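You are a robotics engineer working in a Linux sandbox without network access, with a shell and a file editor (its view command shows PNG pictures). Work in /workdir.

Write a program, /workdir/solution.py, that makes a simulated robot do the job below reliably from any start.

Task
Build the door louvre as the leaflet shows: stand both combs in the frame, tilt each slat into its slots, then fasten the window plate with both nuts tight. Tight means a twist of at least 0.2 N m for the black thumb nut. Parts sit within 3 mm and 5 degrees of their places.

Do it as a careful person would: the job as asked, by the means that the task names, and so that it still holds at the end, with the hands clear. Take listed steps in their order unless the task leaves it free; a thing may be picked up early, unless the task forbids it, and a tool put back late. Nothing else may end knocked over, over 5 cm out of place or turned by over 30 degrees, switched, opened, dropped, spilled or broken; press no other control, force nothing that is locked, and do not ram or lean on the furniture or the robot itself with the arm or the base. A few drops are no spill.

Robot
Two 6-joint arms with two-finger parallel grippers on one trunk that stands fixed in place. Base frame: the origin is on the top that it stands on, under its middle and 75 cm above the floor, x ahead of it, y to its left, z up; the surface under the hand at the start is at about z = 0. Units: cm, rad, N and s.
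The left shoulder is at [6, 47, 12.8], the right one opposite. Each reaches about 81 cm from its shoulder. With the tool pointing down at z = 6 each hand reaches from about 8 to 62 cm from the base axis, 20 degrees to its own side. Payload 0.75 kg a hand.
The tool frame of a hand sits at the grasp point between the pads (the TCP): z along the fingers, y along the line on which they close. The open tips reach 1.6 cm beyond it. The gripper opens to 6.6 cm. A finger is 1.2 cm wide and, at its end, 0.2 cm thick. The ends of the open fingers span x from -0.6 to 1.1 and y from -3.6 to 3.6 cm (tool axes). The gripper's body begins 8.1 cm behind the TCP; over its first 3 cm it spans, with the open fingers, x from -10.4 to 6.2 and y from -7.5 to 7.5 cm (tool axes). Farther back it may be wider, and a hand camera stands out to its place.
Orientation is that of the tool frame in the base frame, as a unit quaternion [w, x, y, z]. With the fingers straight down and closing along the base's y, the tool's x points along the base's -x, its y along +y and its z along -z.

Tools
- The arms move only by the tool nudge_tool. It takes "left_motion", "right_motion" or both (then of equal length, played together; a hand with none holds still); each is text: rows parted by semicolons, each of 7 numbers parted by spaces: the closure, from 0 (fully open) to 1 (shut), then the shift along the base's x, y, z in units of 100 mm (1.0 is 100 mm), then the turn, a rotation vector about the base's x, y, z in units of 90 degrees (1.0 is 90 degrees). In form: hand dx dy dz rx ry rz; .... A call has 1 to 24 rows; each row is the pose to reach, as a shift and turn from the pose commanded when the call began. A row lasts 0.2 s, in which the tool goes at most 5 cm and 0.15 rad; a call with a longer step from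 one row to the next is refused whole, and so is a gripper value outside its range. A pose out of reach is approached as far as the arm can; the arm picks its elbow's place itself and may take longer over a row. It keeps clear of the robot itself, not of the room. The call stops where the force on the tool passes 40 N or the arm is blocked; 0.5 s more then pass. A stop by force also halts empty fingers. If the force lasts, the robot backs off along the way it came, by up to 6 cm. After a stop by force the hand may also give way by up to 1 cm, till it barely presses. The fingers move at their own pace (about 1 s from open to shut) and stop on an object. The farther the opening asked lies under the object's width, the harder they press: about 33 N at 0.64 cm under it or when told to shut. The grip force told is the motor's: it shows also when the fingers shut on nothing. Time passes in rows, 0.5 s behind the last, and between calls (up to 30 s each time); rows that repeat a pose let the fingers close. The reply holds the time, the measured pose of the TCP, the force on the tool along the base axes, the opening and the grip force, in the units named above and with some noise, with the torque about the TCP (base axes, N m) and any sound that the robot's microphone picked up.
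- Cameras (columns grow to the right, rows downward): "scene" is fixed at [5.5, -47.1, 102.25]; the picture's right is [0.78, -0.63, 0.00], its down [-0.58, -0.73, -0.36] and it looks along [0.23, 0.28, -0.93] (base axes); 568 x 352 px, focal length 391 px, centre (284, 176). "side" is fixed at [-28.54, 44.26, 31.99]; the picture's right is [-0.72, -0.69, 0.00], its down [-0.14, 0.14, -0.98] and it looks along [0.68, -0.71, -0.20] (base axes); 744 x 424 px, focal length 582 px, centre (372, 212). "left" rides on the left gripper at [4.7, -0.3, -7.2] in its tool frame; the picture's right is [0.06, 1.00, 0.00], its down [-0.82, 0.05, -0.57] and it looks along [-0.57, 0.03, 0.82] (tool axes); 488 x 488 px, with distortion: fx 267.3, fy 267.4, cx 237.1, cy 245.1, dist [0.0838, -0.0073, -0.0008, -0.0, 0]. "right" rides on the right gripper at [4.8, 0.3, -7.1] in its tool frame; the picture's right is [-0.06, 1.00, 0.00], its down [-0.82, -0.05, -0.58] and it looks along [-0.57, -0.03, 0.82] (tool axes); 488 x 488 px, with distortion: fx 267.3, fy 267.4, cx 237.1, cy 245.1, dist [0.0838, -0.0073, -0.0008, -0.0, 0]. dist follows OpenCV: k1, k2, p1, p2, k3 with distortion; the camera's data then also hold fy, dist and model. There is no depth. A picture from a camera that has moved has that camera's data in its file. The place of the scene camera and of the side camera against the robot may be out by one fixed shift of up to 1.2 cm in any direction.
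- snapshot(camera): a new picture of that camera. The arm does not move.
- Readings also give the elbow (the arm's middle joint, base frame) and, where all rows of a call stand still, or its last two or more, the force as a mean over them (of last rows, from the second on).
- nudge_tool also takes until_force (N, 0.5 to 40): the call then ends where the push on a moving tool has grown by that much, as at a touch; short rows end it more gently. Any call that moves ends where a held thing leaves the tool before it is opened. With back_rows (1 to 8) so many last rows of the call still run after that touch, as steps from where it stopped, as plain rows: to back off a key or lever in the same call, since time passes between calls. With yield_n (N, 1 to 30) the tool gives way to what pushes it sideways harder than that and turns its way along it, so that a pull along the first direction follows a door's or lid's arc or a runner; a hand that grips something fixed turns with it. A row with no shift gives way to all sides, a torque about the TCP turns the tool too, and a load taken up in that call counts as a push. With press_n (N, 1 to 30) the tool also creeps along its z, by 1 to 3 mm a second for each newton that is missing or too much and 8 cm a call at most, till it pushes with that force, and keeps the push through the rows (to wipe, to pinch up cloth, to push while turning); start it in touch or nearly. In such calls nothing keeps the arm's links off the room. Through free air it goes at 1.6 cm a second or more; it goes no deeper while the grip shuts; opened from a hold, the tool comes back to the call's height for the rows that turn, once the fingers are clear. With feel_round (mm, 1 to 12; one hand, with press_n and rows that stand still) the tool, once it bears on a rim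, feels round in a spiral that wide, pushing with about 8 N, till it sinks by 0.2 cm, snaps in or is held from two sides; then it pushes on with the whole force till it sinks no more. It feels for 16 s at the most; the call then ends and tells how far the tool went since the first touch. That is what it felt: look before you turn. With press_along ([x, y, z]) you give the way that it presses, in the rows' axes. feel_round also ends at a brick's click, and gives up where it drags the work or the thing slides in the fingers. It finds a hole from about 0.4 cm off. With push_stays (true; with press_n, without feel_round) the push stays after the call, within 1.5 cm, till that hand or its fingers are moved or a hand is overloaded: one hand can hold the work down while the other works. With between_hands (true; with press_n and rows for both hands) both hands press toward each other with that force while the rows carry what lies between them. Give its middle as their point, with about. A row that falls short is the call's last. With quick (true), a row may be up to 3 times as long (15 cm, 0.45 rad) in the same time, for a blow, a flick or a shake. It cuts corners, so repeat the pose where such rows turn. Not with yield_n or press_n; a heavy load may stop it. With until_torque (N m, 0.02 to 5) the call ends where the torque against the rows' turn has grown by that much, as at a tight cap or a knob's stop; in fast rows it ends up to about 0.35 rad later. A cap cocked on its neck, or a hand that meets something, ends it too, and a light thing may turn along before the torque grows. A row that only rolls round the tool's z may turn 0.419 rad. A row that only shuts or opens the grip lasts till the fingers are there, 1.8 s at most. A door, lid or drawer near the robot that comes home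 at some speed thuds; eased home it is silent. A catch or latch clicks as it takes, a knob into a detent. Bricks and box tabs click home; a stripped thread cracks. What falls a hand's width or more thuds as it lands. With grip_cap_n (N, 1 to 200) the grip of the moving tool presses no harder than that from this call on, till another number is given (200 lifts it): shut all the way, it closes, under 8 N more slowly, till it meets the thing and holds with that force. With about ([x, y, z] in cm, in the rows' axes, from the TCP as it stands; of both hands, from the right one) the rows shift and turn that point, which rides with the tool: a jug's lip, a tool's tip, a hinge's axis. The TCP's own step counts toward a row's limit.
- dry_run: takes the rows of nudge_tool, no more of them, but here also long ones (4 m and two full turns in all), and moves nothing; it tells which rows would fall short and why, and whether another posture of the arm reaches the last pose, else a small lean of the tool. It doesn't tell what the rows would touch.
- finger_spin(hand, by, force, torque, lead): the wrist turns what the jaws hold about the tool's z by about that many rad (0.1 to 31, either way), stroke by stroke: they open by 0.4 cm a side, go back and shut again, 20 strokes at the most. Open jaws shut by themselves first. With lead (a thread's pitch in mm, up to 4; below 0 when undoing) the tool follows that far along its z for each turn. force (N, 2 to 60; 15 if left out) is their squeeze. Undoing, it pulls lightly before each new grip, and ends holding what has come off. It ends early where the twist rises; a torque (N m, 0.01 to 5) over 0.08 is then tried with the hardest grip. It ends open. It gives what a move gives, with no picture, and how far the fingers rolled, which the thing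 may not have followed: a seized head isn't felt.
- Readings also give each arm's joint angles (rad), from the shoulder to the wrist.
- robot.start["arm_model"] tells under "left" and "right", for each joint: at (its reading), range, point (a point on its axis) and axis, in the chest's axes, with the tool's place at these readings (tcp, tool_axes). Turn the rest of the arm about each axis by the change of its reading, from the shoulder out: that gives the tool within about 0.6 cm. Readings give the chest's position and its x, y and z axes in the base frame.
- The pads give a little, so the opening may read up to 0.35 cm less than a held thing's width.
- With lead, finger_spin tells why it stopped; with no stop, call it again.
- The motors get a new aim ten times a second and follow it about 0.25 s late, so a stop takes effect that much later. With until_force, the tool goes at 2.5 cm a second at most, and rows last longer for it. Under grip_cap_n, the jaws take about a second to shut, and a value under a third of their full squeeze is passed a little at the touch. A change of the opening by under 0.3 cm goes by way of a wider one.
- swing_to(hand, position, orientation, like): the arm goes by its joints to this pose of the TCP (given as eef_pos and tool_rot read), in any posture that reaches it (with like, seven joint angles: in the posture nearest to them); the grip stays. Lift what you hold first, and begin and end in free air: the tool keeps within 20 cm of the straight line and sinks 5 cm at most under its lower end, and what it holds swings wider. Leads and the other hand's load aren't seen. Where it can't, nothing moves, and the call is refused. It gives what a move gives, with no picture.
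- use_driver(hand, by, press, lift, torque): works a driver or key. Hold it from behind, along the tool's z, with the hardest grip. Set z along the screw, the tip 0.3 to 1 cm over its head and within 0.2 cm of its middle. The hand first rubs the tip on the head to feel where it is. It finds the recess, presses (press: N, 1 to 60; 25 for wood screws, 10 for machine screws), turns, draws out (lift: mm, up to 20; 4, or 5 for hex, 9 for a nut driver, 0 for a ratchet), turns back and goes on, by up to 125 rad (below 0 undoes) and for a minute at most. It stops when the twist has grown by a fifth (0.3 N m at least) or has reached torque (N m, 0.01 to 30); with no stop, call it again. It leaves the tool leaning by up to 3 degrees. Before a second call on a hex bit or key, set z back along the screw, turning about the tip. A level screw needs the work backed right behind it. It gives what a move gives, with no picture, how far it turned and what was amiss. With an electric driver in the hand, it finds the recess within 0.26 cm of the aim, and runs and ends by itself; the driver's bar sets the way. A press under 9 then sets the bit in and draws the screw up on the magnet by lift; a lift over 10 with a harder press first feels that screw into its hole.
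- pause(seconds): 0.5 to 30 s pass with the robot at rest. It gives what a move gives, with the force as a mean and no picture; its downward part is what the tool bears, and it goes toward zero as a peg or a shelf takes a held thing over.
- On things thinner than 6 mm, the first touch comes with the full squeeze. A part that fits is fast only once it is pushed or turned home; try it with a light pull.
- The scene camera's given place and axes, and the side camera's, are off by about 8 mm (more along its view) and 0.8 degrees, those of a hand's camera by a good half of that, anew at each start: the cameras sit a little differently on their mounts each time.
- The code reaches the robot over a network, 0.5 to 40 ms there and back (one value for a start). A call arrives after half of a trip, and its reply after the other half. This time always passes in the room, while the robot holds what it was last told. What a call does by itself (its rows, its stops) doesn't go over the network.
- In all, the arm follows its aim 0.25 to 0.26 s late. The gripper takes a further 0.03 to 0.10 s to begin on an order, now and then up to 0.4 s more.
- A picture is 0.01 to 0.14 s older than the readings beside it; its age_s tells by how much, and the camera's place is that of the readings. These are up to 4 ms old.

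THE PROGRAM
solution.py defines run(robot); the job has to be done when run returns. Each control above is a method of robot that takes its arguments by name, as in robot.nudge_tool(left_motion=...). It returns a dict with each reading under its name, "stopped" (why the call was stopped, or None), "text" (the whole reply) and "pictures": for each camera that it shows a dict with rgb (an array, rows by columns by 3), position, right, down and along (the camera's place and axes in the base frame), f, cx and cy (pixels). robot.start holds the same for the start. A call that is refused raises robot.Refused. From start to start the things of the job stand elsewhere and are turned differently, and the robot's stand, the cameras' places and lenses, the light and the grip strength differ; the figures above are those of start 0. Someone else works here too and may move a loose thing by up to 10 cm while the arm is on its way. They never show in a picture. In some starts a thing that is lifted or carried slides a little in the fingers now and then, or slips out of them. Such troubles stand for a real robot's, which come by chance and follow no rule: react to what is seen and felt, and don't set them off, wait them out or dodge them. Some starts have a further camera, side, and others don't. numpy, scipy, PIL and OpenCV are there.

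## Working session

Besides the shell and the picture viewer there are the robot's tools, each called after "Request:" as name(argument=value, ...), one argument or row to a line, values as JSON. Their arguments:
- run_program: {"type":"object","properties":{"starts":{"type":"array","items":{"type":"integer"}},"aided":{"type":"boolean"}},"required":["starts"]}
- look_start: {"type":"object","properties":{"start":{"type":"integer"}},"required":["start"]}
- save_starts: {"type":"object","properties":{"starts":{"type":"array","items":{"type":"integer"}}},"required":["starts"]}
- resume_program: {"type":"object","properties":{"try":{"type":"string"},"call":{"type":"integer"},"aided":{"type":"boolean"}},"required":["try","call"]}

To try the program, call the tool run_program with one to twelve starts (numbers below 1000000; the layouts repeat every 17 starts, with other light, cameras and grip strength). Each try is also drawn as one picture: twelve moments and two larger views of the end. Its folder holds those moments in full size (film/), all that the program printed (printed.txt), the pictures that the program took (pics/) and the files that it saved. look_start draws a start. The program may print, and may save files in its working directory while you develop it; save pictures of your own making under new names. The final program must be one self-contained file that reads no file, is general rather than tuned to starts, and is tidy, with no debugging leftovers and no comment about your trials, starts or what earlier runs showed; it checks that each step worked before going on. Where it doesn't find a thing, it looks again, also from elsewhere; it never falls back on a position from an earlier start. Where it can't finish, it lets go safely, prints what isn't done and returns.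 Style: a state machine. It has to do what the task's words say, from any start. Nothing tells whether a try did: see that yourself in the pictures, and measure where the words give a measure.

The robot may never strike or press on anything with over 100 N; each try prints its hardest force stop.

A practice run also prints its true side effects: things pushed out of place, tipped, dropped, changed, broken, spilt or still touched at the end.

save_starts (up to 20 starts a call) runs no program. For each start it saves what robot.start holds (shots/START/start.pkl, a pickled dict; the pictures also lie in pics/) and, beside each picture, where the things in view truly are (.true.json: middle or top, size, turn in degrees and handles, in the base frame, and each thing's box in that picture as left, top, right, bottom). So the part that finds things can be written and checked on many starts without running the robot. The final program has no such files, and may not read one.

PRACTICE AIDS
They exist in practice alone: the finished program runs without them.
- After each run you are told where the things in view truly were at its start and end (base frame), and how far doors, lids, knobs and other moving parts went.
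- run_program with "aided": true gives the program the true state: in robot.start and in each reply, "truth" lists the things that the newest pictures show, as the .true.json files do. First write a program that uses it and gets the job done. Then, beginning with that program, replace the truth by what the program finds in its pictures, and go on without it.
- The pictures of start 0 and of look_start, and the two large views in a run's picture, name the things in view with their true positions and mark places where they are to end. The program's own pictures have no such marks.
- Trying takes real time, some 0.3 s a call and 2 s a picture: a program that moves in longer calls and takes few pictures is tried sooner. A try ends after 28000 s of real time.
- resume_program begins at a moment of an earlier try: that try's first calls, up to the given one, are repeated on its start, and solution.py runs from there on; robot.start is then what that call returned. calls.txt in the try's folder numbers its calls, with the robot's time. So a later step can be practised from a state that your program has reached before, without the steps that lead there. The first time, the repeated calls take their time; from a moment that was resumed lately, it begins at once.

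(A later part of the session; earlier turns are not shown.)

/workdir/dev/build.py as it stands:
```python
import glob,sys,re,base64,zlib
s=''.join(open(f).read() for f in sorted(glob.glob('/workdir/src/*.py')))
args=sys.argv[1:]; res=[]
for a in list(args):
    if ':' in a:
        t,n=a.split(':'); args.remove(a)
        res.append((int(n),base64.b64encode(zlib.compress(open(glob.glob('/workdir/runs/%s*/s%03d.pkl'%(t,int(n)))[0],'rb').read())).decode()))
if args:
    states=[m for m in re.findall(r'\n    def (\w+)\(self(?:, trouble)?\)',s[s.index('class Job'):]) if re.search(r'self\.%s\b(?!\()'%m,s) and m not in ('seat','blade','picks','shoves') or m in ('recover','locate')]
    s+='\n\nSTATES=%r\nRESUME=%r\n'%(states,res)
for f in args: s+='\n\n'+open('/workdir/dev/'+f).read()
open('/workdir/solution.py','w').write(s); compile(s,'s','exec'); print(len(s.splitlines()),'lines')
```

Request:
resume_program(
  try="029_start86",
  call=52,
  aided=true,
)

```text
start 86: the program ran to its end; ended at 229 s after 42 calls; force stops 0; side effects: none; picture: runs/031_start86/film.png
truly, at the start (base frame, cm): comb plate middle [25.0, -24.5, 2.9], turned -90.0 degrees; comb plate middle [36.2, -59.0, 2.9], turned 0.0 degrees; louvre slat middle [43.6, -6.5, 2.8], turned -90.0 degrees; louvre slat middle [29.8, -6.5, 2.8], turned -90.0 degrees; louvre slat middle [43.6, -0.3, 2.8], turned -90.0 degrees; louvre slat middle [29.8, -0.3, 2.8], turned -90.0 degrees; louvre slat middle [43.6, 5.9, 2.8], turned -90.0 degrees; louvre slat middle [29.8, 5.9, 2.8], turned -90.0 degrees; louvre slat middle [43.6, 12.1, 2.8], turned -90.0 degrees; louvre slat middle [29.8, 12.1, 2.8], turned -90.0 degrees; louvre slat middle [31.2, -24.5, 2.8], turned 0.0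 degrees; small window plate middle [36.2, -47.3, 2.8], turned 0.0 degrees; black thumb nut middle [20.4, -0.9, 1.0], turned 56.0 degrees; black thumb nut middle [15.3, -24.5, 0.8], turned -23.0 degrees; louvre frame middle [42.4, -24.5, 4.3], turned -90.0 degrees; green kitting board middle [36.2, -24.5, 1.4], turned -90.0 degrees
truly, at the end (base frame, cm): comb plate middle [47.1, -24.5, 3.8], turned -90.0 degrees; comb plate middle [36.2, -59.0, 2.9], turned 0.0 degrees; louvre slat middle [43.6, -6.5, 2.8], turned -90.0 degrees; louvre slat middle [29.8, -6.5, 2.8], turned -90.0 degrees; louvre slat middle [43.6, -0.3, 2.8], turned -90.0 degrees; louvre slat middle [29.8, -0.3, 2.8], turned -90.0 degrees; louvre slat middle [43.6, 5.9, 2.8], turned -90.0 degrees; louvre slat middle [29.8, 5.9, 2.8], turned -90.0 degrees; louvre slat middle [43.6, 12.1, 2.8], turned -90.0 degrees; louvre slat middle [29.8, 12.1, 2.8], turned -90.0 degrees; louvre slat middle [31.2, -24.5, 2.8], turned 0.0 degrees; small window plate middle [36.2, -47.3, 2.8], turned 0.0 degrees; black thumb nut middle [20.4, -0.9, 1.0], turned 56.0 degrees; black thumb nut middle [12.1, -24.9, 0.8], turned -111.0 degrees; green kitting board middle [36.2, -24.5, 1.4], turned -90.0 degrees; louvre frame middle [42.4, -24.5, 4.3], turned -90.0 degrees
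The louvre is built and both nuts are tight.
END 94 228.8 209.07549571990967
```

Request:
resume_program(
  try="029_start92",
  call=521,
  aided=true,
)

```text
start 92: the program ran to its end; ended at 1156 s after 38 calls; force stops 4, the hardest at 48 N; side effects: none; picture: runs/032_start92/film.png
truly, at the start (base frame, cm): comb plate middle [25.0, -24.5, 2.9], turned -90.0 degrees; comb plate middle [36.2, -59.0, 2.9], turned 0.0 degrees; louvre slat middle [43.6, -6.5, 2.8], turned -90.0 degrees; louvre slat middle [29.8, -6.5, 2.8], turned -90.0 degrees; louvre slat middle [43.6, -0.3, 2.8], turned -90.0 degrees; louvre slat middle [29.8, -0.3, 2.8], turned -90.0 degrees; louvre slat middle [43.6, 5.9, 2.8], turned -90.0 degrees; louvre slat middle [29.8, 5.9, 2.8], turned -90.0 degrees; louvre slat middle [43.6, 12.1, 2.8], turned -90.0 degrees; louvre slat middle [29.8, 12.1, 2.8], turned -90.0 degrees; louvre slat middle [31.2, -24.5, 2.8], turned 0.0 degrees; small window plate middle [36.2, -47.3, 2.8], turned 0.0 degrees; black thumb nut middle [17.9, -9.2, 0.8], turned -99.0 degrees; black thumb nut middle [31.2, -34.5, 2.0], turned -90.0 degrees; louvre frame middle [42.4, -24.5, 4.3], turned -90.0 degrees; green kitting board middle [36.2, -24.5, 1.4], turned -90.0 degrees
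truly, at the end (base frame, cm): comb plate middle [47.2, -24.5, 3.8], turned -90.0 degrees; comb plate middle [37.6, -24.5, 3.8], turned -90.0 degrees; louvre slat middle [42.5, -16.3, 4.4], turned -90.0 degrees; louvre slat middle [42.5, -20.6, 4.4], turned -90.0 degrees; louvre slat middle [42.4, -22.7, 4.4], turned 90.0 degrees; louvre slat middle [42.5, -24.9, 4.4], turned 90.0 degrees; louvre slat middle [42.5, -27.0, 4.4], turned -90.0 degrees; louvre slat middle [42.5, -29.2, 4.4], turned -90.0 degrees; louvre slat middle [43.6, 12.1, 2.8], turned -90.0 degrees; louvre slat middle [29.8, 12.1, 2.8], turned -90.0 degrees; louvre slat middle [42.4, -18.4, 4.4], turned 90.0 degrees; small window plate middle [36.2, -47.3, 2.8], turned 0.0 degrees; black thumb nut middle [17.8, -9.5, 0.8], turned -99.0 degrees; black thumb nut middle [32.4, -35.1, 2.0], turned -112.0 degrees; green kitting board middle [36.2, -24.5, 1.4], turned -90.0 degrees; louvre frame middle [42.4, -24.5, 4.3], turned -90.0 degrees
The louvre is built and both nuts are tight.
END 559 1156.1 156.9702067375183
```

Request:
resume_program(
  try="029_start88",
  call=588,
  aided=true,
)

```text
start 88: the program ran to its end; ended at 1617 s after 135 calls; force stops 0; side effects: none; picture: runs/033_start88/film.png
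truly, at the start (base frame, cm): comb plate middle [25.0, -24.5, 2.9], turned -90.0 degrees; comb plate middle [36.2, -59.0, 2.9], turned 0.0 degrees; louvre slat middle [43.6, -6.5, 2.8], turned -90.0 degrees; louvre slat middle [29.8, -6.5, 2.8], turned -90.0 degrees; louvre slat middle [43.6, -0.3, 2.8], turned -90.0 degrees; louvre slat middle [29.8, -0.3, 2.8], turned -90.0 degrees; louvre slat middle [43.6, 5.9, 2.8], turned -90.0 degrees; louvre slat middle [29.8, 5.9, 2.8], turned -90.0 degrees; louvre slat middle [43.6, 12.1, 2.8], turned -90.0 degrees; louvre slat middle [29.8, 12.1, 2.8], turned -90.0 degrees; louvre slat middle [31.2, -24.5, 2.8], turned 0.0 degrees; small window plate middle [36.2, -47.3, 2.8], turned 0.0 degrees; black thumb nut middle [16.8, -16.3, 0.8], turned -49.0 degrees; black thumb nut middle [30.3, -14.7, 2.0], turned 68.0 degrees; louvre frame middle [42.4, -24.5, 4.3], turned -90.0 degrees; green kitting board middle [36.2, -24.5, 1.4], turned -90.0 degrees
truly, at the end (base frame, cm): comb plate middle [47.2, -24.5, 3.8], turned -90.0 degrees; comb plate middle [37.7, -24.5, 3.8], turned -90.0 degrees; louvre slat middle [42.5, -16.3, 4.4], turned -90.0 degrees; louvre slat middle [42.4, -20.6, 4.4], turned 90.0 degrees; louvre slat middle [42.4, -22.7, 4.4], turned -90.0 degrees; louvre slat middle [42.5, -24.9, 4.4], turned 90.0 degrees; louvre slat middle [42.5, -27.0, 4.4], turned -90.0 degrees; louvre slat middle [42.5, -29.2, 4.4], turned 90.0 degrees; louvre slat middle [36.3, 8.8, 1.3], turned -95.0 degrees; louvre slat middle [42.5, -33.5, 4.4], turned 90.0 degrees; louvre slat middle [42.5, -18.4, 4.4], turned 90.0 degrees; small window plate middle [42.5, -23.8, 7.4], turned -91.0 degrees; black thumb nut middle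 [43.1, -16.4, 6.1], turned 33.0 degrees; black thumb nut middle [30.8, -13.5, 2.0], turned 61.0 degrees; green kitting board middle [36.2, -24.5, 1.4], turned -90.0 degrees; louvre frame middle [42.4, -24.5, 4.3], turned -90.0 degrees
Setback in set_down: a move was stopped
Setback in thread: the nut did not go over the stud
Setback in thread: the nut did not go over the stud
Setback in thread: the nut did not go over the stud
Setback in pick: the part is not where it was
Setback in pick: the part is not where it was
Setback in search: the thumb nut is nowhere to be seen
Setback in pick: the part is not where it was
Not done: 1 x thumb nut
END 723 1617.3 800.8131401538849
```

```bash
cd /workdir/runs; for r in 031* 032* 033*; do echo $r; grep "== [srhpt]\|find\|grasp\|Setb\|INJ\|SAYS\|noted" $r/log.txt | cut -c1-150; done
```

```text
031_start86
== shove call 52 t 0 real 0 steps left 1
== search call 57 t 123 real 20 steps left 1
           find    1 5s ['0.41 [ 18.4 -22.5   0.1] y91 p0 r0'] TRUE comb plate [18.4, -22.4, 0.2] y-88.0 t0
           noted   [20.3 -1.   1.3] y49 p9 r20 TRUE [[20.4, -0.9, 1.0], [12.1, -24.9, 0.8]]
           noted   [ 12.1 -24.9   0.5] y179 p0 r0 TRUE [[20.4, -0.9, 1.0], [12.1, -24.9, 0.8]]
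           find    2 9s ['0.78 [ 18.4 -22.5   0.1] y91 p0 r0'] TRUE comb plate [18.4, -22.4, 0.2] y-88.0 t0
== pick call 61 t 139 real 69 steps left 1
           find    3 10s ['1.19 [ 18.4 -22.4   0.1] y91 p0 r0'] TRUE comb plate [18.4, -22.4, 0.2] y-88.0 t0
           grasp   right 4.4 [ 18.4 -22.4   0.1] y91 p0 r0 tip [ 18.15 -16.04  -0.35] z [ 0.  0. -1.]
== relay call 66 t 182 real 138 steps left 1
== hand_over call 74 t 196 real 163 steps left 1
== stand call 82 t 207 real 180 steps left 1
== slide_home call 88 t 218 real 197 steps left 1
032_start92
== search call 521 t 0 real 0 steps left 1
           find    1 2s ['0.46 [15.9 -5.6  0.1] y168 p0 r0'] TRUE louvre slat [15.9, -5.7, 0.1] y-102.0 t0
           noted   [17.9 -9.2  1.1] y47 p9 r11 TRUE [[17.9, -9.2, 0.8], [32.4, -35.1, 2.0]]
           find    2 3s ['0.70 [15.9 -5.7  0.1] y169 p0 r0'] TRUE louvre slat [15.9, -5.7, 0.1] y-102.0 t0
== pick call 527 t 1092 real 27 steps left 1
           find    3 5s ['1.11 [15.9 -5.7  0.1] y169 p0 r0'] TRUE louvre slat [15.9, -5.7, 0.1] y-102.0 t0
           grasp   right 3.6 [15.9 -5.7  0.1] y169 p0 r0 tip [14.96 -5.46 -0.4 ] z [-0. -0. -1.]
== relay call 532 t 1114 real 62 steps left 1
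== hand_over call 539 t 1126 real 88 steps left 1
== slot call 547 t 1136 real 115 steps left 1
== slide_home call 553 t 1147 real 138 steps left 1
033_start88
== search call 588 t 0 real 0 steps left 1
  SAYS 591 nudge_tool heard: thud | stopped= None
           find    0 9s ['1.00 [ 14.4 -17.4   0.5] y0 p0 r0'] TRUE black thumb nut [14.4, -17.4, 0.8] y-107.0 t180
== pick call 592 t 1182 real 26 steps left 1
           find    0 4s ['0.84 [ 14.4 -17.4   0.5] y179 p0 r0'] TRUE black thumb nut [14.4, -17.4, 0.8] y-107.0 t180
           grasp   right 2.58 [ 14.4 -17.4   0.5] y179 p0 r0 tip [ 14.07 -17.39   0.47] z [-0.5  -0.   -0.87]
== set_down call 597 t 1219 real 77 steps left 1
  SAYS 598 nudge_tool stopped in row 1 (right hand): the held thing left the tool; the commanded pose is now the measured one | stopped= stopped in ro
Setback in set_down: a move was stopped
== recover call 598 t 1222 real 82 steps left 1
== search call 600 t 1224 real 84 steps left 1
           find    0 9s ['0.92 [ 16.8 -16.6   0.5] y179 p0 r0'] TRUE black thumb nut [16.8, -16.6, 0.8] y-114.0 t180
== pick call 604 t 1228 real 106 steps left 1
           find    0 2s ['0.73 [ 16.8 -16.5   0.5] y179 p0 r0'] TRUE black thumb nut [16.8, -16.6, 0.8] y-114.0 t180
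           grasp   right 2.58 [ 16.8 -16.5   0.5] y179 p0 r0 tip [ 16.62 -16.82   0.48] z [-0.25 -0.44 -0.86]
== set_down call 609 t 1257 real 140 steps left 1
== search call 613 t 1267 real 157 steps left 1
           find    0 4s ['1.00 [ 14.4 -14.2   0.9] y137 p8 r4'] TRUE black thumb nut [14.3, -14.1, 0.8] y33.0 t0
== pick call 615 t 1270 real 170 steps left 1
           find    0 4s ['1.03 [ 14.3 -14.2   1. ] y179 p0 r0'] TRUE black thumb nut [14.3, -14.1, 0.8] y33.0 t0
           find    0 5s ['0.90 [ 14.3 -14.2   1. ] y179 p0 r0'] TRUE black thumb nut [14.3, -14.1, 0.8] y33.0 t0
           grasp   right 2.58 [ 14.3 -14.2   1. ] y136 p0 r0 tip [ 14.06 -14.16   0.33] z [ 0.  0. -1.]
== thread call 623 t 1313 real 227 steps left 1
Setback in thread: the nut did not go over the stud
== recover call 630 t 1326 real 262 steps left 1
== thread call 630 t 1326 real 262 steps left 1
Setback in thread: the nut did not go over the stud
== recover call 636 t 1336 real 294 steps left 1
== thread call 636 t 1336 real 294 steps left 1
Setback in thread: the nut did not go over the stud
== recover call 642 t 1347 real 329 steps left 1
== set_down call 642 t 1347 real 329 steps left 1
== search call 646 t 1354 real 343 steps left 1
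           find    0 3s [] TRUE 
           find    0 3s [] TRUE 
           find    0 4s [] TRUE 
           find    0 2s [] TRUE 
           find    0 3s ['0.78 [ 42.4 -15.7   7.2] y177 p0 r2'] TRUE black thumb nut [43.1, -16.4, 6.1] y33.0 t0
== pick call 656 t 1376 real 388 steps left 1
           find    0 3s [] TRUE 
Setback in pick: the part is not where it was
== recover call 658 t 1386 real 402 steps left 1
== search call 658 t 1386 real 402 steps left 1
           find    0 3s [] TRUE 
           find    0 3s [] TRUE 
           find    0 5s [] TRUE 
           find    0 6s [] TRUE 
           find    0 4s [] TRUE 
           find    0 6s ['0.81 [ 42.9 -16.4   6.6] y179 p0 r0'] TRUE black thumb nut [43.1, -16.4, 6.1] y33.0 t0
== pick call 670 t 1422 real 479 steps left 1
           find    0 9s ['0.71 [ 42.7 -16.2   7.1] y89 p3 r4'] TRUE black thumb nut [43.1, -16.4, 6.1] y33.0 t0
           find    0 6s [] TRUE 
Setback in pick: the part is not where it was
== recover call 675 t 1466 real 548 steps left 1
== search call 675 t 1466 real 548 steps left 1
           find    0 5s [] TRUE 
           find    0 3s [] TRUE 
           find    0 4s [] TRUE 
           find    0 3s [] TRUE 
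           find    0 4s [] TRUE 
           find    0 4s [] TRUE 
           find    0 1s [] TRUE 
           find    0 4s [] TRUE 
           find    0 3s [] TRUE 
           find    0 2s [] TRUE 
           find    0 3s [] TRUE 
           find    0 3s [] TRUE 
           find    0 2s [] TRUE 
           find    0 0s [] TRUE 
           find    0 0s [] TRUE 
           find    0 1s [] TRUE 
Setback in search: the thumb nut is nowhere to be seen
== recover call 708 t 1556 real 696 steps left 1
== search call 708 t 1556 real 696 steps left 1
           find    0 6s [] TRUE 
           find    0 5s [] TRUE 
           find    0 4s [] TRUE 
           find    0 5s [] TRUE 
           find    0 4s [] TRUE 
           find    0 4s ['0.78 [ 42.  -16.7   7.1] y179 p0 r0'] TRUE black thumb nut [43.1, -16.4, 6.1] y33.0 t0
== pick call 720 t 1598 real 777 steps left 1
           find    0 4s [] TRUE 
Setback in pick: the part is not where it was
```

```bash
cd /workdir/dev; diff -rq ../src /tmp/src_030a; cp -r ../src /tmp/src_034; python3 build.py; python3 -m pyflakes ../solution.py 2>&1 | head; grep -c "open(" ../solution.py
```

```text
Files ../src/45_search.py and /tmp/src_030a/45_search.py differ
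2325 lines
python3.13: No module named pyflakes
2
```

```bash
cd /workdir; grep -n "open(" solution.py; cp solution.py /tmp/solution_034.py
```

```text
742:    def reopen(self):
1165:                arm.calibration.reopen()
```

Request:
run_program(
  starts=[100,101,102,103,104,105,106,107,108,109,110,111],
)

```text
start 100: the program ran to its end; ended at 773 s after 460 calls; force stops 0; side effects: none; picture: runs/034_start100/film.png
truly, at the start (base frame, cm): comb plate middle [25.0, -24.5, 2.9], turned -90.0 degrees; comb plate middle [36.2, -59.0, 2.9], turned 0.0 degrees; louvre slat middle [43.6, -6.5, 2.8], turned -90.0 degrees; louvre slat middle [29.8, -6.5, 2.8], turned -90.0 degrees; louvre slat middle [43.6, -0.3, 2.8], turned -90.0 degrees; louvre slat middle [29.8, -0.3, 2.8], turned -90.0 degrees; louvre slat middle [43.6, 5.9, 2.8], turned -90.0 degrees; louvre slat middle [29.8, 5.9, 2.8], turned -90.0 degrees; louvre slat middle [43.6, 12.1, 2.8], turned -90.0 degrees; louvre slat middle [29.8, 12.1, 2.8], turned -90.0 degrees; louvre slat middle [31.2, -24.5, 2.8], turned 0.0 degrees; small window plate middle [36.2, -47.3, 2.8], turned 0.0 degrees; black thumb nut middle [19.5, -15.5, 0.8], turned 130.0 degrees; black thumb nut middle [16.4, -24.3, 0.8], turned -32.0 degrees; louvre frame middle [42.4, -24.5, 4.3], turned -90.0 degrees; green kitting board middle [36.2, -24.5, 1.4], turned -90.0 degrees
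truly, at the end (base frame, cm): comb plate middle [47.1, -24.6, 3.8], turned -90.0 degrees; comb plate middle [37.6, -24.6, 3.8], turned -90.0 degrees; louvre slat middle [42.3, -16.3, 4.4], turned -90.0 degrees; louvre slat middle [42.3, -20.6, 4.4], turned -90.0 degrees; louvre slat middle [42.3, -22.8, 4.4], turned -90.0 degrees; louvre slat middle [42.4, -24.9, 4.4], turned 90.0 degrees; louvre slat middle [42.3, -27.1, 4.4], turned -90.0 degrees; louvre slat middle [42.4, -29.2, 4.4], turned 90.0 degrees; louvre slat middle [42.4, -31.4, 4.4], turned -90.0 degrees; louvre slat middle [42.3, -33.5, 4.4], turned 90.0 degrees; louvre slat middle [42.3, -18.5, 4.4], turned -90.0 degrees; small window plate middle [42.4, -24.5, 6.1], turned 90.0 degrees; black thumb nut middle [42.3, -12.7, 6.9], turned 96.0 degrees; black thumb nut middle [42.3, -36.3, 6.9], turned -56.0 degrees; green kitting board middle [36.2, -24.5, 1.4], turned -90.0 degrees; louvre frame middle [42.3, -24.5, 4.3], turned -90.0 degrees
Setback in stand: the comb caught on the frame
The louvre is built and both nuts are tight.

start 101: the program ran to its end; ended at 1197 s after 569 calls; force stops 0; side effects: none; picture: runs/034_start101/film.png
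truly, at the start (base frame, cm): comb plate middle [25.0, -24.5, 2.9], turned -90.0 degrees; comb plate middle [36.2, -59.0, 2.9], turned 0.0 degrees; louvre slat middle [43.6, -6.5, 2.8], turned -90.0 degrees; louvre slat middle [29.8, -6.5, 2.8], turned -90.0 degrees; louvre slat middle [43.6, -0.3, 2.8], turned -90.0 degrees; louvre slat middle [29.8, -0.3, 2.8], turned -90.0 degrees; louvre slat middle [43.6, 5.9, 2.8], turned -90.0 degrees; louvre slat middle [29.8, 5.9, 2.8], turned -90.0 degrees; louvre slat middle [43.6, 12.1, 2.8], turned -90.0 degrees; louvre slat middle [29.8, 12.1, 2.8], turned -90.0 degrees; louvre slat middle [31.2, -24.5, 2.8], turned 0.0 degrees; small window plate middle [36.2, -47.3, 2.8], turned 0.0 degrees; black thumb nut middle [17.9, -17.6, 0.8], turned 91.0 degrees; black thumb nut middle [19.1, -24.2, 0.8], turned 50.0 degrees; louvre frame middle [42.4, -24.5, 4.3], turned -90.0 degrees; green kitting board middle [36.2, -24.5, 1.4], turned -90.0 degrees
truly, at the end (base frame, cm): comb plate middle [47.1, -24.6, 3.8], turned -90.0 degrees; comb plate middle [37.6, -24.6, 3.8], turned -90.0 degrees; louvre slat middle [42.2, -16.4, 4.4], turned -90.0 degrees; louvre slat middle [42.4, -20.7, 4.4], turned -90.0 degrees; louvre slat middle [42.4, -22.8, 4.4], turned -90.0 degrees; louvre slat middle [42.4, -25.0, 4.4], turned 90.0 degrees; louvre slat middle [42.3, -27.1, 4.4], turned 90.0 degrees; louvre slat middle [42.4, -29.3, 4.4], turned 90.0 degrees; louvre slat middle [42.3, -31.4, 4.4], turned -90.0 degrees; louvre slat middle [42.3, -33.6, 4.4], turned 90.0 degrees; louvre slat middle [42.2, -18.5, 4.4], turned 90.0 degrees; small window plate middle [42.4, -24.5, 6.1], turned 90.0 degrees; black thumb nut middle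 [42.3, -36.4, 6.9], turned 68.0 degrees; black thumb nut middle [42.3, -12.8, 6.9], turned 35.0 degrees; green kitting board middle [36.2, -24.5, 1.4], turned -90.0 degrees; louvre frame middle [42.3, -24.6, 4.3], turned -90.0 degrees
Setback in stand: the comb caught on the frame
Setback in hand_over: a move was stopped
Setback in pick: no hand can take the part as it lies
Setback in hand_over: the part does not show in the fingers
Setback in pick: the fingers did not close on the part
Setback in pick: no hand can take the part as it lies
Setback in relay: a move was stopped
Setback in pick: the part is not where it was
Setback in thread: a move was stopped
The louvre is built and both nuts are tight.

start 102: the program ran to its end; ended at 828 s after 495 calls; force stops 0; side effects: none; picture: runs/034_start102/film.png
truly, at the start (base frame, cm): comb plate middle [25.0, -24.5, 2.9], turned -90.0 degrees; comb plate middle [36.2, -59.0, 2.9], turned 0.0 degrees; louvre slat middle [43.6, -6.5, 2.8], turned -90.0 degrees; louvre slat middle [29.8, -6.5, 2.8], turned -90.0 degrees; louvre slat middle [43.6, -0.3, 2.8], turned -90.0 degrees; louvre slat middle [29.8, -0.3, 2.8], turned -90.0 degrees; louvre slat middle [43.6, 5.9, 2.8], turned -90.0 degrees; louvre slat middle [29.8, 5.9, 2.8], turned -90.0 degrees; louvre slat middle [43.6, 12.1, 2.8], turned -90.0 degrees; louvre slat middle [29.8, 12.1, 2.8], turned -90.0 degrees; louvre slat middle [31.2, -24.5, 2.8], turned 0.0 degrees; small window plate middle [36.2, -47.3, 2.8], turned 0.0 degrees; black thumb nut middle [17.2, -10.4, 0.8], turned 161.0 degrees; black thumb nut middle [18.9, -15.1, 0.8], turned -77.0 degrees; louvre frame middle [42.4, -24.5, 4.3], turned -90.0 degrees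; green kitting board middle [36.2, -24.5, 1.4], turned -90.0 degrees
truly, at the end (base frame, cm): comb plate middle [47.1, -24.5, 3.8], turned -90.0 degrees; comb plate middle [37.6, -24.5, 3.8], turned -90.0 degrees; louvre slat middle [42.3, -16.3, 4.4], turned -90.0 degrees; louvre slat middle [42.3, -20.6, 4.4], turned -90.0 degrees; louvre slat middle [42.4, -22.7, 4.4], turned -90.0 degrees; louvre slat middle [42.4, -24.9, 4.4], turned 90.0 degrees; louvre slat middle [42.4, -27.0, 4.4], turned -90.0 degrees; louvre slat middle [42.4, -29.2, 4.4], turned 90.0 degrees; louvre slat middle [42.3, -31.3, 4.4], turned -90.0 degrees; louvre slat middle [42.4, -33.5, 4.4], turned 90.0 degrees; louvre slat middle [42.3, -18.4, 4.4], turned 90.0 degrees; small window plate middle [42.3, -24.5, 6.1], turned 90.0 degrees; black thumb nut middle [42.3, -12.8, 6.9], turned 136.0 degrees; black thumb nut middle [42.3, -36.4, 6.9], turned -100.0 degrees; green kitting board middle [36.2, -24.5, 1.4], turned -90.0 degrees; louvre frame middle [42.3, -24.6, 4.3], turned -90.0 degrees
Setback in pick: a move was stopped
Setback in hand_over: the part does not show in the fingers
Setback in hand_over: the fingers did not close on the part
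The louvre is built and both nuts are tight.

start 103: the program ran to its end; ended at 805 s after 462 calls; force stops 0; side effects: none; picture: runs/034_start103/film.png
truly, at the start (base frame, cm): comb plate middle [25.0, -24.5, 2.9], turned -90.0 degrees; comb plate middle [36.2, -59.0, 2.9], turned 0.0 degrees; louvre slat middle [43.6, -6.5, 2.8], turned -90.0 degrees; louvre slat middle [29.8, -6.5, 2.8], turned -90.0 degrees; louvre slat middle [43.6, -0.3, 2.8], turned -90.0 degrees; louvre slat middle [29.8, -0.3, 2.8], turned -90.0 degrees; louvre slat middle [43.6, 5.9, 2.8], turned -90.0 degrees; louvre slat middle [29.8, 5.9, 2.8], turned -90.0 degrees; louvre slat middle [43.6, 12.1, 2.8], turned -90.0 degrees; louvre slat middle [29.8, 12.1, 2.8], turned -90.0 degrees; louvre slat middle [31.2, -24.5, 2.8], turned 0.0 degrees; small window plate middle [36.2, -47.3, 2.8], turned 0.0 degrees; black thumb nut middle [20.4, -0.9, 1.0], turned 56.0 degrees; black thumb nut middle [15.3, -24.5, 0.8], turned -23.0 degrees; louvre frame middle [42.4, -24.5, 4.3], turned -90.0 degrees; green kitting board middle [36.2, -24.5, 1.4], turned -90.0 degrees
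truly, at the end (base frame, cm): comb plate middle [47.1, -24.6, 3.8], turned -90.0 degrees; comb plate middle [37.6, -24.5, 3.8], turned -90.0 degrees; louvre slat middle [42.3, -16.3, 4.4], turned -90.0 degrees; louvre slat middle [42.3, -20.6, 4.4], turned -90.0 degrees; louvre slat middle [42.3, -22.8, 4.4], turned -90.0 degrees; louvre slat middle [42.4, -24.9, 4.4], turned 90.0 degrees; louvre slat middle [42.3, -27.1, 4.4], turned -90.0 degrees; louvre slat middle [42.3, -29.2, 4.4], turned 90.0 degrees; louvre slat middle [42.4, -31.4, 4.4], turned -90.0 degrees; louvre slat middle [42.3, -33.5, 4.4], turned 90.0 degrees; louvre slat middle [42.2, -18.5, 4.4], turned 90.0 degrees; small window plate middle [42.4, -24.6, 6.1], turned 90.0 degrees; black thumb nut middle [42.3, -36.3, 6.9], turned 24.0 degrees; black thumb nut middle [42.3, -12.7, 6.9], turned -109.0 degrees; green kitting board middle [36.2, -24.5, 1.4], turned -90.0 degrees; louvre frame middle [42.3, -24.5, 4.3], turned -90.0 degrees
Setback in pick: the fingers did not close on the part
Setback in pick: the part is not where it was
The louvre is built and both nuts are tight.

start 104: the program ran to its end; ended at 817 s after 473 calls; force stops 0; side effects: none; picture: runs/034_start104/film.png
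truly, at the start (base frame, cm): comb plate middle [25.0, -24.5, 2.9], turned -90.0 degrees; comb plate middle [36.2, -59.0, 2.9], turned 0.0 degrees; louvre slat middle [43.6, -6.5, 2.8], turned -90.0 degrees; louvre slat middle [29.8, -6.5, 2.8], turned -90.0 degrees; louvre slat middle [43.6, -0.3, 2.8], turned -90.0 degrees; louvre slat middle [29.8, -0.3, 2.8], turned -90.0 degrees; louvre slat middle [43.6, 5.9, 2.8], turned -90.0 degrees; louvre slat middle [29.8, 5.9, 2.8], turned -90.0 degrees; louvre slat middle [43.6, 12.1, 2.8], turned -90.0 degrees; louvre slat middle [29.8, 12.1, 2.8], turned -90.0 degrees; louvre slat middle [31.2, -24.5, 2.8], turned 0.0 degrees; small window plate middle [36.2, -47.3, 2.8], turned 0.0 degrees; black thumb nut middle [20.2, -42.9, 0.8], turned -169.0 degrees; black thumb nut middle [18.0, -18.0, 0.8], turned -65.0 degrees; steel window plate middle [41.0, 53.0, 0.9], turned 0.0 degrees; steel window plate middle [41.0, 53.0, 0.8], turned 0.0 degrees
truly, at the end (base frame, cm): comb plate middle [47.1, -24.5, 3.8], turned -90.0 degrees; comb plate middle [37.5, -24.5, 3.8], turned -90.0 degrees; louvre slat middle [42.3, -16.2, 4.4], turned -90.0 degrees; louvre slat middle [42.4, -20.5, 4.4], turned -90.0 degrees; louvre slat middle [42.3, -22.7, 4.4], turned -90.0 degrees; louvre slat middle [42.4, -24.8, 4.4], turned 90.0 degrees; louvre slat middle [42.3, -27.0, 4.4], turned -90.0 degrees; louvre slat middle [42.3, -29.1, 4.4], turned 90.0 degrees; louvre slat middle [42.3, -31.3, 4.4], turned -90.0 degrees; louvre slat middle [42.2, -33.4, 4.4], turned 90.0 degrees; louvre slat middle [42.4, -18.4, 4.4], turned 90.0 degrees; small window plate middle [42.4, -24.5, 6.1], turned 90.0 degrees; black thumb nut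 middle [42.3, -36.3, 6.9], turned 170.0 degrees; black thumb nut middle [42.3, -12.7, 6.9], turned -90.0 degrees; green kitting board middle [36.2, -24.5, 1.4], turned -90.0 degrees; louvre frame middle [42.3, -24.5, 4.3], turned -90.0 degrees
Setback in set_down: a move was stopped
The louvre is built and both nuts are tight.

start 105: the program ran to its end; ended at 760 s after 449 calls; force stops 0; side effects: none; picture: runs/034_start105/film.png
truly, at the start (base frame, cm): comb plate middle [25.0, -24.5, 2.9], turned -90.0 degrees; comb plate middle [36.2, -59.0, 2.9], turned 0.0 degrees; louvre slat middle [43.6, -6.5, 2.8], turned -90.0 degrees; louvre slat middle [29.8, -6.5, 2.8], turned -90.0 degrees; louvre slat middle [43.6, -0.3, 2.8], turned -90.0 degrees; louvre slat middle [29.8, -0.3, 2.8], turned -90.0 degrees; louvre slat middle [43.6, 5.9, 2.8], turned -90.0 degrees; louvre slat middle [29.8, 5.9, 2.8], turned -90.0 degrees; louvre slat middle [43.6, 12.1, 2.8], turned -90.0 degrees; louvre slat middle [29.8, 12.1, 2.8], turned -90.0 degrees; louvre slat middle [31.2, -24.5, 2.8], turned 0.0 degrees; small window plate middle [36.2, -47.3, 2.8], turned 0.0 degrees; black thumb nut middle [16.8, -16.3, 0.8], turned -49.0 degrees; black thumb nut middle [30.3, -14.7, 2.0], turned 68.0 degrees; louvre frame middle [42.4, -24.5, 4.3], turned -90.0 degrees; green kitting board middle [36.2, -24.5, 1.4], turned -90.0 degrees
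truly, at the end (base frame, cm): comb plate middle [47.1, -24.7, 3.8], turned -90.0 degrees; comb plate middle [37.5, -24.7, 3.8], turned -90.0 degrees; louvre slat middle [42.4, -16.4, 4.4], turned -90.0 degrees; louvre slat middle [42.2, -20.7, 4.4], turned -90.0 degrees; louvre slat middle [42.3, -22.9, 4.4], turned -90.0 degrees; louvre slat middle [42.3, -25.0, 4.4], turned 90.0 degrees; louvre slat middle [42.4, -27.2, 4.4], turned -90.0 degrees; louvre slat middle [42.4, -29.3, 4.4], turned 90.0 degrees; louvre slat middle [42.4, -31.5, 4.4], turned -90.0 degrees; louvre slat middle [42.4, -33.6, 4.4], turned 90.0 degrees; louvre slat middle [42.2, -18.6, 4.4], turned -90.0 degrees; small window plate middle [42.3, -24.6, 6.1], turned 90.0 degrees; black thumb nut middle [42.3, -12.8, 6.9], turned -42.0 degrees; black thumb nut middle [42.3, -36.4, 6.9], turned 46.0 degrees; green kitting board middle [36.2, -24.5, 1.4], turned -90.0 degrees; louvre frame middle [42.3, -24.6, 4.3], turned -90.0 degrees
Setback in stand: the comb caught on the frame
The louvre is built and both nuts are tight.

start 106: the program ran to its end; ended at 756 s after 456 calls; force stops 0; side effects: none; picture: runs/034_start106/film.png
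truly, at the start (base frame, cm): comb plate middle [25.0, -24.5, 2.9], turned -90.0 degrees; comb plate middle [36.2, -59.0, 2.9], turned 0.0 degrees; louvre slat middle [43.6, -6.5, 2.8], turned -90.0 degrees; louvre slat middle [29.8, -6.5, 2.8], turned -90.0 degrees; louvre slat middle [43.6, -0.3, 2.8], turned -90.0 degrees; louvre slat middle [29.8, -0.3, 2.8], turned -90.0 degrees; louvre slat middle [43.6, 5.9, 2.8], turned -90.0 degrees; louvre slat middle [29.8, 5.9, 2.8], turned -90.0 degrees; louvre slat middle [43.6, 12.1, 2.8], turned -90.0 degrees; louvre slat middle [29.8, 12.1, 2.8], turned -90.0 degrees; louvre slat middle [31.2, -24.5, 2.8], turned 0.0 degrees; small window plate middle [36.2, -47.3, 2.8], turned 0.0 degrees; black thumb nut middle [20.3, 0.1, 0.8], turned -83.0 degrees; black thumb nut middle [31.9, -15.1, 2.0], turned 167.0 degrees; green kitting board middle [36.2, -24.5, 1.4], turned -90.0 degrees; louvre frame middle [42.4, -24.5, 4.3], turned -90.0 degrees
truly, at the end (base frame, cm): comb plate middle [47.1, -24.5, 3.8], turned -90.0 degrees; comb plate middle [37.6, -24.5, 3.8], turned -90.0 degrees; louvre slat middle [42.4, -16.3, 4.4], turned -90.0 degrees; louvre slat middle [42.4, -20.6, 4.4], turned -90.0 degrees; louvre slat middle [42.4, -22.7, 4.4], turned -90.0 degrees; louvre slat middle [42.4, -24.9, 4.4], turned 90.0 degrees; louvre slat middle [42.4, -27.0, 4.4], turned -90.0 degrees; louvre slat middle [42.4, -29.2, 4.4], turned 90.0 degrees; louvre slat middle [42.4, -31.3, 4.4], turned -90.0 degrees; louvre slat middle [42.3, -33.5, 4.4], turned 90.0 degrees; louvre slat middle [42.3, -18.4, 4.4], turned -90.0 degrees; small window plate middle [42.4, -24.5, 6.1], turned 90.0 degrees; black thumb nut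 middle [42.3, -12.7, 6.9], turned -125.0 degrees; black thumb nut middle [42.3, -36.3, 6.9], turned 144.0 degrees; green kitting board middle [36.2, -24.5, 1.4], turned -90.0 degrees; louvre frame middle [42.3, -24.5, 4.3], turned -90.0 degrees
Setback in stand: the comb caught on the frame
The louvre is built and both nuts are tight.

start 107: the program ran to its end; ended at 905 s after 526 calls; force stops 0; side effects: none; picture: runs/034_start107/film.png
truly, at the start (base frame, cm): comb plate middle [25.0, -24.5, 2.9], turned -90.0 degrees; comb plate middle [36.2, -59.0, 2.9], turned 0.0 degrees; louvre slat middle [43.6, -6.5, 2.8], turned -90.0 degrees; louvre slat middle [29.8, -6.5, 2.8], turned -90.0 degrees; louvre slat middle [43.6, -0.3, 2.8], turned -90.0 degrees; louvre slat middle [29.8, -0.3, 2.8], turned -90.0 degrees; louvre slat middle [43.6, 5.9, 2.8], turned -90.0 degrees; louvre slat middle [29.8, 5.9, 2.8], turned -90.0 degrees; louvre slat middle [43.6, 12.1, 2.8], turned -90.0 degrees; louvre slat middle [29.8, 12.1, 2.8], turned -90.0 degrees; louvre slat middle [31.2, -24.5, 2.8], turned 0.0 degrees; small window plate middle [36.2, -47.3, 2.8], turned 0.0 degrees; black thumb nut middle [17.0, -23.6, 0.8], turned -37.0 degrees; black thumb nut middle [16.9, -34.7, 0.8], turned 91.0 degrees; louvre frame middle [42.4, -24.5, 4.3], turned -90.0 degrees; green kitting board middle [36.2, -24.5, 1.4], turned -90.0 degrees
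truly, at the end (base frame, cm): comb plate middle [47.1, -24.5, 3.8], turned -90.0 degrees; comb plate middle [37.6, -24.5, 3.8], turned -90.0 degrees; louvre slat middle [42.3, -16.2, 4.4], turned -90.0 degrees; louvre slat middle [42.4, -20.5, 4.4], turned -90.0 degrees; louvre slat middle [42.4, -22.7, 4.4], turned -90.0 degrees; louvre slat middle [42.4, -24.8, 4.4], turned 90.0 degrees; louvre slat middle [42.4, -27.0, 4.4], turned -90.0 degrees; louvre slat middle [42.4, -29.1, 4.4], turned 90.0 degrees; louvre slat middle [42.4, -31.3, 4.4], turned -90.0 degrees; louvre slat middle [42.4, -33.4, 4.4], turned 90.0 degrees; louvre slat middle [42.3, -18.4, 4.4], turned -90.0 degrees; small window plate middle [42.3, -24.4, 6.1], turned 90.0 degrees; black thumb nut middle [42.3, -12.7, 6.9], turned -60.0 degrees; black thumb nut middle [42.3, -36.3, 6.9], turned 42.0 degrees; green kitting board middle [36.2, -24.5, 1.4], turned -90.0 degrees; louvre frame middle [42.3, -24.5, 4.3], turned -90.0 degrees
Setback in stand: the comb caught on the frame
Setback in stand: the comb caught on the frame
Setback in stand: the comb caught on the frame
Setback in check: the part is short of its seat
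Setback in pick: a move was stopped
The louvre is built and both nuts are tight.

start 108: the program ran to its end; ended at 788 s after 475 calls; force stops 0; side effects: none; picture: runs/034_start108/film.png
truly, at the start (base frame, cm): comb plate middle [25.0, -24.5, 2.9], turned -90.0 degrees; comb plate middle [36.2, -59.0, 2.9], turned 0.0 degrees; louvre slat middle [43.6, -6.5, 2.8], turned -90.0 degrees; louvre slat middle [29.8, -6.5, 2.8], turned -90.0 degrees; louvre slat middle [43.6, -0.3, 2.8], turned -90.0 degrees; louvre slat middle [29.8, -0.3, 2.8], turned -90.0 degrees; louvre slat middle [43.6, 5.9, 2.8], turned -90.0 degrees; louvre slat middle [29.8, 5.9, 2.8], turned -90.0 degrees; louvre slat middle [43.6, 12.1, 2.8], turned -90.0 degrees; louvre slat middle [29.8, 12.1, 2.8], turned -90.0 degrees; louvre slat middle [31.2, -24.5, 2.8], turned 0.0 degrees; small window plate middle [36.2, -47.3, 2.8], turned 0.0 degrees; black thumb nut middle [14.9, -24.3, 0.8], turned 153.0 degrees; black thumb nut middle [17.2, -34.9, 0.8], turned -26.0 degrees; louvre frame middle [42.4, -24.5, 4.3], turned -90.0 degrees; green kitting board middle [36.2, -24.5, 1.4], turned -90.0 degrees
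truly, at the end (base frame, cm): comb plate middle [47.1, -24.6, 3.8], turned -90.0 degrees; comb plate middle [37.6, -24.5, 3.8], turned -90.0 degrees; louvre slat middle [42.4, -16.3, 4.4], turned -90.0 degrees; louvre slat middle [42.4, -20.6, 4.4], turned -90.0 degrees; louvre slat middle [42.4, -22.8, 4.4], turned -90.0 degrees; louvre slat middle [42.4, -24.9, 4.4], turned 90.0 degrees; louvre slat middle [42.4, -27.1, 4.4], turned -90.0 degrees; louvre slat middle [42.4, -29.2, 4.4], turned 90.0 degrees; louvre slat middle [42.4, -31.4, 4.4], turned -90.0 degrees; louvre slat middle [42.4, -33.5, 4.4], turned 90.0 degrees; louvre slat middle [42.4, -18.5, 4.4], turned -90.0 degrees; small window plate middle [42.4, -24.5, 6.1], turned 90.0 degrees; black thumb nut middle [42.3, -12.7, 6.9], turned 128.0 degrees; black thumb nut middle [42.3, -36.3, 6.9], turned -78.0 degrees; green kitting board middle [36.2, -24.5, 1.4], turned -90.0 degrees; louvre frame middle [42.3, -24.5, 4.3], turned -90.0 degrees
Setback in check: the part is short of its seat
Setback in slide_home: the part did not slide home
The louvre is built and both nuts are tight.

start 109: the program ran to its end; ended at 789 s after 470 calls; force stops 0; side effects: none; picture: runs/034_start109/film.png
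truly, at the start (base frame, cm): comb plate middle [25.0, -24.5, 2.9], turned -90.0 degrees; comb plate middle [36.2, -59.0, 2.9], turned 0.0 degrees; louvre slat middle [43.6, -6.5, 2.8], turned -90.0 degrees; louvre slat middle [29.8, -6.5, 2.8], turned -90.0 degrees; louvre slat middle [43.6, -0.3, 2.8], turned -90.0 degrees; louvre slat middle [29.8, -0.3, 2.8], turned -90.0 degrees; louvre slat middle [43.6, 5.9, 2.8], turned -90.0 degrees; louvre slat middle [29.8, 5.9, 2.8], turned -90.0 degrees; louvre slat middle [43.6, 12.1, 2.8], turned -90.0 degrees; louvre slat middle [29.8, 12.1, 2.8], turned -90.0 degrees; louvre slat middle [31.2, -24.5, 2.8], turned 0.0 degrees; small window plate middle [36.2, -47.3, 2.8], turned 0.0 degrees; black thumb nut middle [17.9, -9.2, 0.8], turned -99.0 degrees; black thumb nut middle [31.2, -34.5, 2.0], turned -90.0 degrees; louvre frame middle [42.4, -24.5, 4.3], turned -90.0 degrees; green kitting board middle [36.2, -24.5, 1.4], turned -90.0 degrees
truly, at the end (base frame, cm): comb plate middle [47.1, -24.5, 3.8], turned -90.0 degrees; comb plate middle [37.6, -24.5, 3.8], turned -90.0 degrees; louvre slat middle [42.3, -16.3, 4.4], turned -90.0 degrees; louvre slat middle [42.4, -20.6, 4.4], turned -90.0 degrees; louvre slat middle [42.4, -22.7, 4.4], turned -90.0 degrees; louvre slat middle [42.4, -24.9, 4.4], turned 90.0 degrees; louvre slat middle [42.4, -27.0, 4.4], turned -90.0 degrees; louvre slat middle [42.4, -29.2, 4.4], turned 90.0 degrees; louvre slat middle [42.4, -31.3, 4.4], turned -90.0 degrees; louvre slat middle [42.4, -33.5, 4.4], turned 90.0 degrees; louvre slat middle [42.4, -18.4, 4.4], turned 90.0 degrees; small window plate middle [42.3, -24.6, 6.1], turned 90.0 degrees; black thumb nut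 middle [42.3, -12.7, 6.9], turned -116.0 degrees; black thumb nut middle [42.3, -36.3, 6.9], turned -114.0 degrees; green kitting board middle [36.2, -24.5, 1.4], turned -90.0 degrees; louvre frame middle [42.3, -24.5, 4.3], turned -90.0 degrees
The louvre is built and both nuts are tight.

start 110: the program ran to its end; ended at 880 s after 488 calls; force stops 0; side effects: none; picture: runs/034_start110/film.png
truly, at the start (base frame, cm): comb plate middle [25.0, -24.5, 2.9], turned -90.0 degrees; comb plate middle [36.2, -59.0, 2.9], turned 0.0 degrees; louvre slat middle [43.6, -6.5, 2.8], turned -90.0 degrees; louvre slat middle [29.8, -6.5, 2.8], turned -90.0 degrees; louvre slat middle [43.6, -0.3, 2.8], turned -90.0 degrees; louvre slat middle [29.8, -0.3, 2.8], turned -90.0 degrees; louvre slat middle [43.6, 5.9, 2.8], turned -90.0 degrees; louvre slat middle [29.8, 5.9, 2.8], turned -90.0 degrees; louvre slat middle [43.6, 12.1, 2.8], turned -90.0 degrees; louvre slat middle [29.8, 12.1, 2.8], turned -90.0 degrees; louvre slat middle [31.2, -24.5, 2.8], turned 0.0 degrees; small window plate middle [36.2, -47.3, 2.8], turned 0.0 degrees; black thumb nut middle [20.2, 3.4, 1.3], turned -95.0 degrees; black thumb nut middle [17.9, -14.8, 0.8], turned -140.0 degrees; louvre frame middle [42.4, -24.5, 4.3], turned -90.0 degrees; green kitting board middle [36.2, -24.5, 1.4], turned -90.0 degrees
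truly, at the end (base frame, cm): comb plate middle [47.1, -24.6, 3.8], turned -90.0 degrees; comb plate middle [37.6, -24.5, 3.8], turned -90.0 degrees; louvre slat middle [42.4, -16.3, 4.4], turned -90.0 degrees; louvre slat middle [42.3, -20.6, 4.4], turned -90.0 degrees; louvre slat middle [42.4, -22.7, 4.4], turned -90.0 degrees; louvre slat middle [42.4, -24.9, 4.4], turned 90.0 degrees; louvre slat middle [42.4, -27.0, 4.4], turned -90.0 degrees; louvre slat middle [42.4, -29.2, 4.4], turned 90.0 degrees; louvre slat middle [42.4, -31.3, 4.4], turned -90.0 degrees; louvre slat middle [42.4, -33.5, 4.4], turned 90.0 degrees; louvre slat middle [42.4, -18.4, 4.4], turned 90.0 degrees; small window plate middle [42.4, -24.6, 6.1], turned 90.0 degrees; black thumb nut middle [42.3, -36.3, 6.9], turned -17.0 degrees; black thumb nut middle [42.3, -12.7, 6.9], turned -156.0 degrees; green kitting board middle [36.2, -24.5, 1.4], turned -90.0 degrees; louvre frame middle [42.3, -24.5, 4.3], turned -90.0 degrees
Setback in pick: the fingers did not close on the part
Setback in pick: the part is not where it was
The louvre is built and both nuts are tight.

start 111: the program ran to its end; ended at 873 s after 496 calls; force stops 0; side effects: none; picture: runs/034_start111/film.png
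truly, at the start (base frame, cm): comb plate middle [25.0, -24.5, 2.9], turned -90.0 degrees; comb plate middle [36.2, -59.0, 2.9], turned 0.0 degrees; louvre slat middle [43.6, -6.5, 2.8], turned -90.0 degrees; louvre slat middle [29.8, -6.5, 2.8], turned -90.0 degrees; louvre slat middle [43.6, -0.3, 2.8], turned -90.0 degrees; louvre slat middle [29.8, -0.3, 2.8], turned -90.0 degrees; louvre slat middle [43.6, 5.9, 2.8], turned -90.0 degrees; louvre slat middle [29.8, 5.9, 2.8], turned -90.0 degrees; louvre slat middle [43.6, 12.1, 2.8], turned -90.0 degrees; louvre slat middle [29.8, 12.1, 2.8], turned -90.0 degrees; louvre slat middle [31.2, -24.5, 2.8], turned 0.0 degrees; small window plate middle [36.2, -47.3, 2.8], turned 0.0 degrees; black thumb nut middle [19.3, -39.7, 0.8], turned 124.0 degrees; black thumb nut middle [18.9, -21.5, 0.8], turned -104.0 degrees; steel window plate middle [41.0, 53.0, 0.9], turned 0.0 degrees; steel window plate middle [41.0, 53.0, 0.8], turned 0.0 degrees
truly, at the end (base frame, cm): comb plate middle [47.1, -24.6, 3.8], turned -90.0 degrees; comb plate middle [37.6, -24.5, 3.8], turned -90.0 degrees; louvre slat middle [42.4, -16.3, 4.4], turned -90.0 degrees; louvre slat middle [42.4, -20.6, 4.4], turned -90.0 degrees; louvre slat middle [42.3, -22.7, 4.4], turned -90.0 degrees; louvre slat middle [42.4, -24.9, 4.4], turned -90.0 degrees; louvre slat middle [42.4, -27.0, 4.4], turned -90.0 degrees; louvre slat middle [42.4, -29.2, 4.4], turned -90.0 degrees; louvre slat middle [42.4, -31.3, 4.4], turned -90.0 degrees; louvre slat middle [42.4, -33.5, 4.4], turned 90.0 degrees; louvre slat middle [42.4, -18.4, 4.4], turned 90.0 degrees; small window plate middle [42.3, -24.5, 6.1], turned 90.0 degrees; black thumb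 nut middle [42.3, -36.4, 6.9], turned 71.0 degrees; black thumb nut middle [42.3, -12.8, 6.9], turned -142.0 degrees; green kitting board middle [36.2, -24.5, 1.4], turned -90.0 degrees; louvre frame middle [42.3, -24.6, 4.3], turned -90.0 degrees
Setback in hand_over: a move was stopped
Setback in hand_over: a move was stopped
The louvre is built and both nuts are tight.
```

```bash
cd /workdir; cmp solution.py /tmp/solution_034.py && echo same; wc -l solution.py; ls runs | tail -15; ls runs/034_start101; grep -n "open(\|imwrite\|pickle\|truth\|np.save\|np.load" solution.py | head
```

```text
same
2325 solution.py
031_start86
032_start92
033_start88
034_start100
034_start101
034_start102
034_start103
034_start104
034_start105
034_start106
034_start107
034_start108
034_start109
034_start110
034_start111
calls.txt
film
film.png
pics
printed.txt
solution.py
742:    def reopen(self):
1165:                arm.calibration.reopen()
```

```bash
cd /workdir; for s in 100 101 102 103 104 105 106 107 108 109 110 111; do echo "=== $s"; cat runs/034_start$s/printed.txt | cut -c1-200; echo "-- calls:"; grep -n -i "left the tool\|thud\|stopped\|slid\|fell" runs/034_start$s/calls.txt | cut -c1-220 | head -12; done
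```

```text
=== 100
Setback in stand: the comb caught on the frame
The louvre is built and both nuts are tight.
-- calls:
=== 101
Setback in stand: the comb caught on the frame
Setback in hand_over: a move was stopped
Setback in pick: no hand can take the part as it lies
Setback in hand_over: the part does not show in the fingers
Setback in pick: the fingers did not close on the part
Setback in pick: no hand can take the part as it lies
Setback in relay: a move was stopped
Setback in pick: the part is not where it was
Setback in thread: a move was stopped
The louvre is built and both nuts are tight.
-- calls:
=== 102
Setback in pick: a move was stopped
Setback in hand_over: the part does not show in the fingers
Setback in hand_over: the fingers did not close on the part
The louvre is built and both nuts are tight.
-- calls:
=== 103
Setback in pick: the fingers did not close on the part
Setback in pick: the part is not where it was
The louvre is built and both nuts are tight.
-- calls:
=== 104
Setback in set_down: a move was stopped
The louvre is built and both nuts are tight.
-- calls:
=== 105
Setback in stand: the comb caught on the frame
The louvre is built and both nuts are tight.
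-- calls:
=== 106
Setback in stand: the comb caught on the frame
The louvre is built and both nuts are tight.
-- calls:
=== 107
Setback in stand: the comb caught on the frame
Setback in stand: the comb caught on the frame
Setback in stand: the comb caught on the frame
Setback in check: the part is short of its seat
Setback in pick: a move was stopped
The louvre is built and both nuts are tight.
-- calls:
=== 108
Setback in check: the part is short of its seat
Setback in slide_home: the part did not slide home
The louvre is built and both nuts are tight.
-- calls:
=== 109
The louvre is built and both nuts are tight.
-- calls:
=== 110
Setback in pick: the fingers did not close on the part
Setback in pick: the part is not where it was
The louvre is built and both nuts are tight.
-- calls:
=== 111
Setback in hand_over: a move was stopped
Setback in hand_over: a move was stopped
The louvre is built and both nuts are tight.
-- calls:
```

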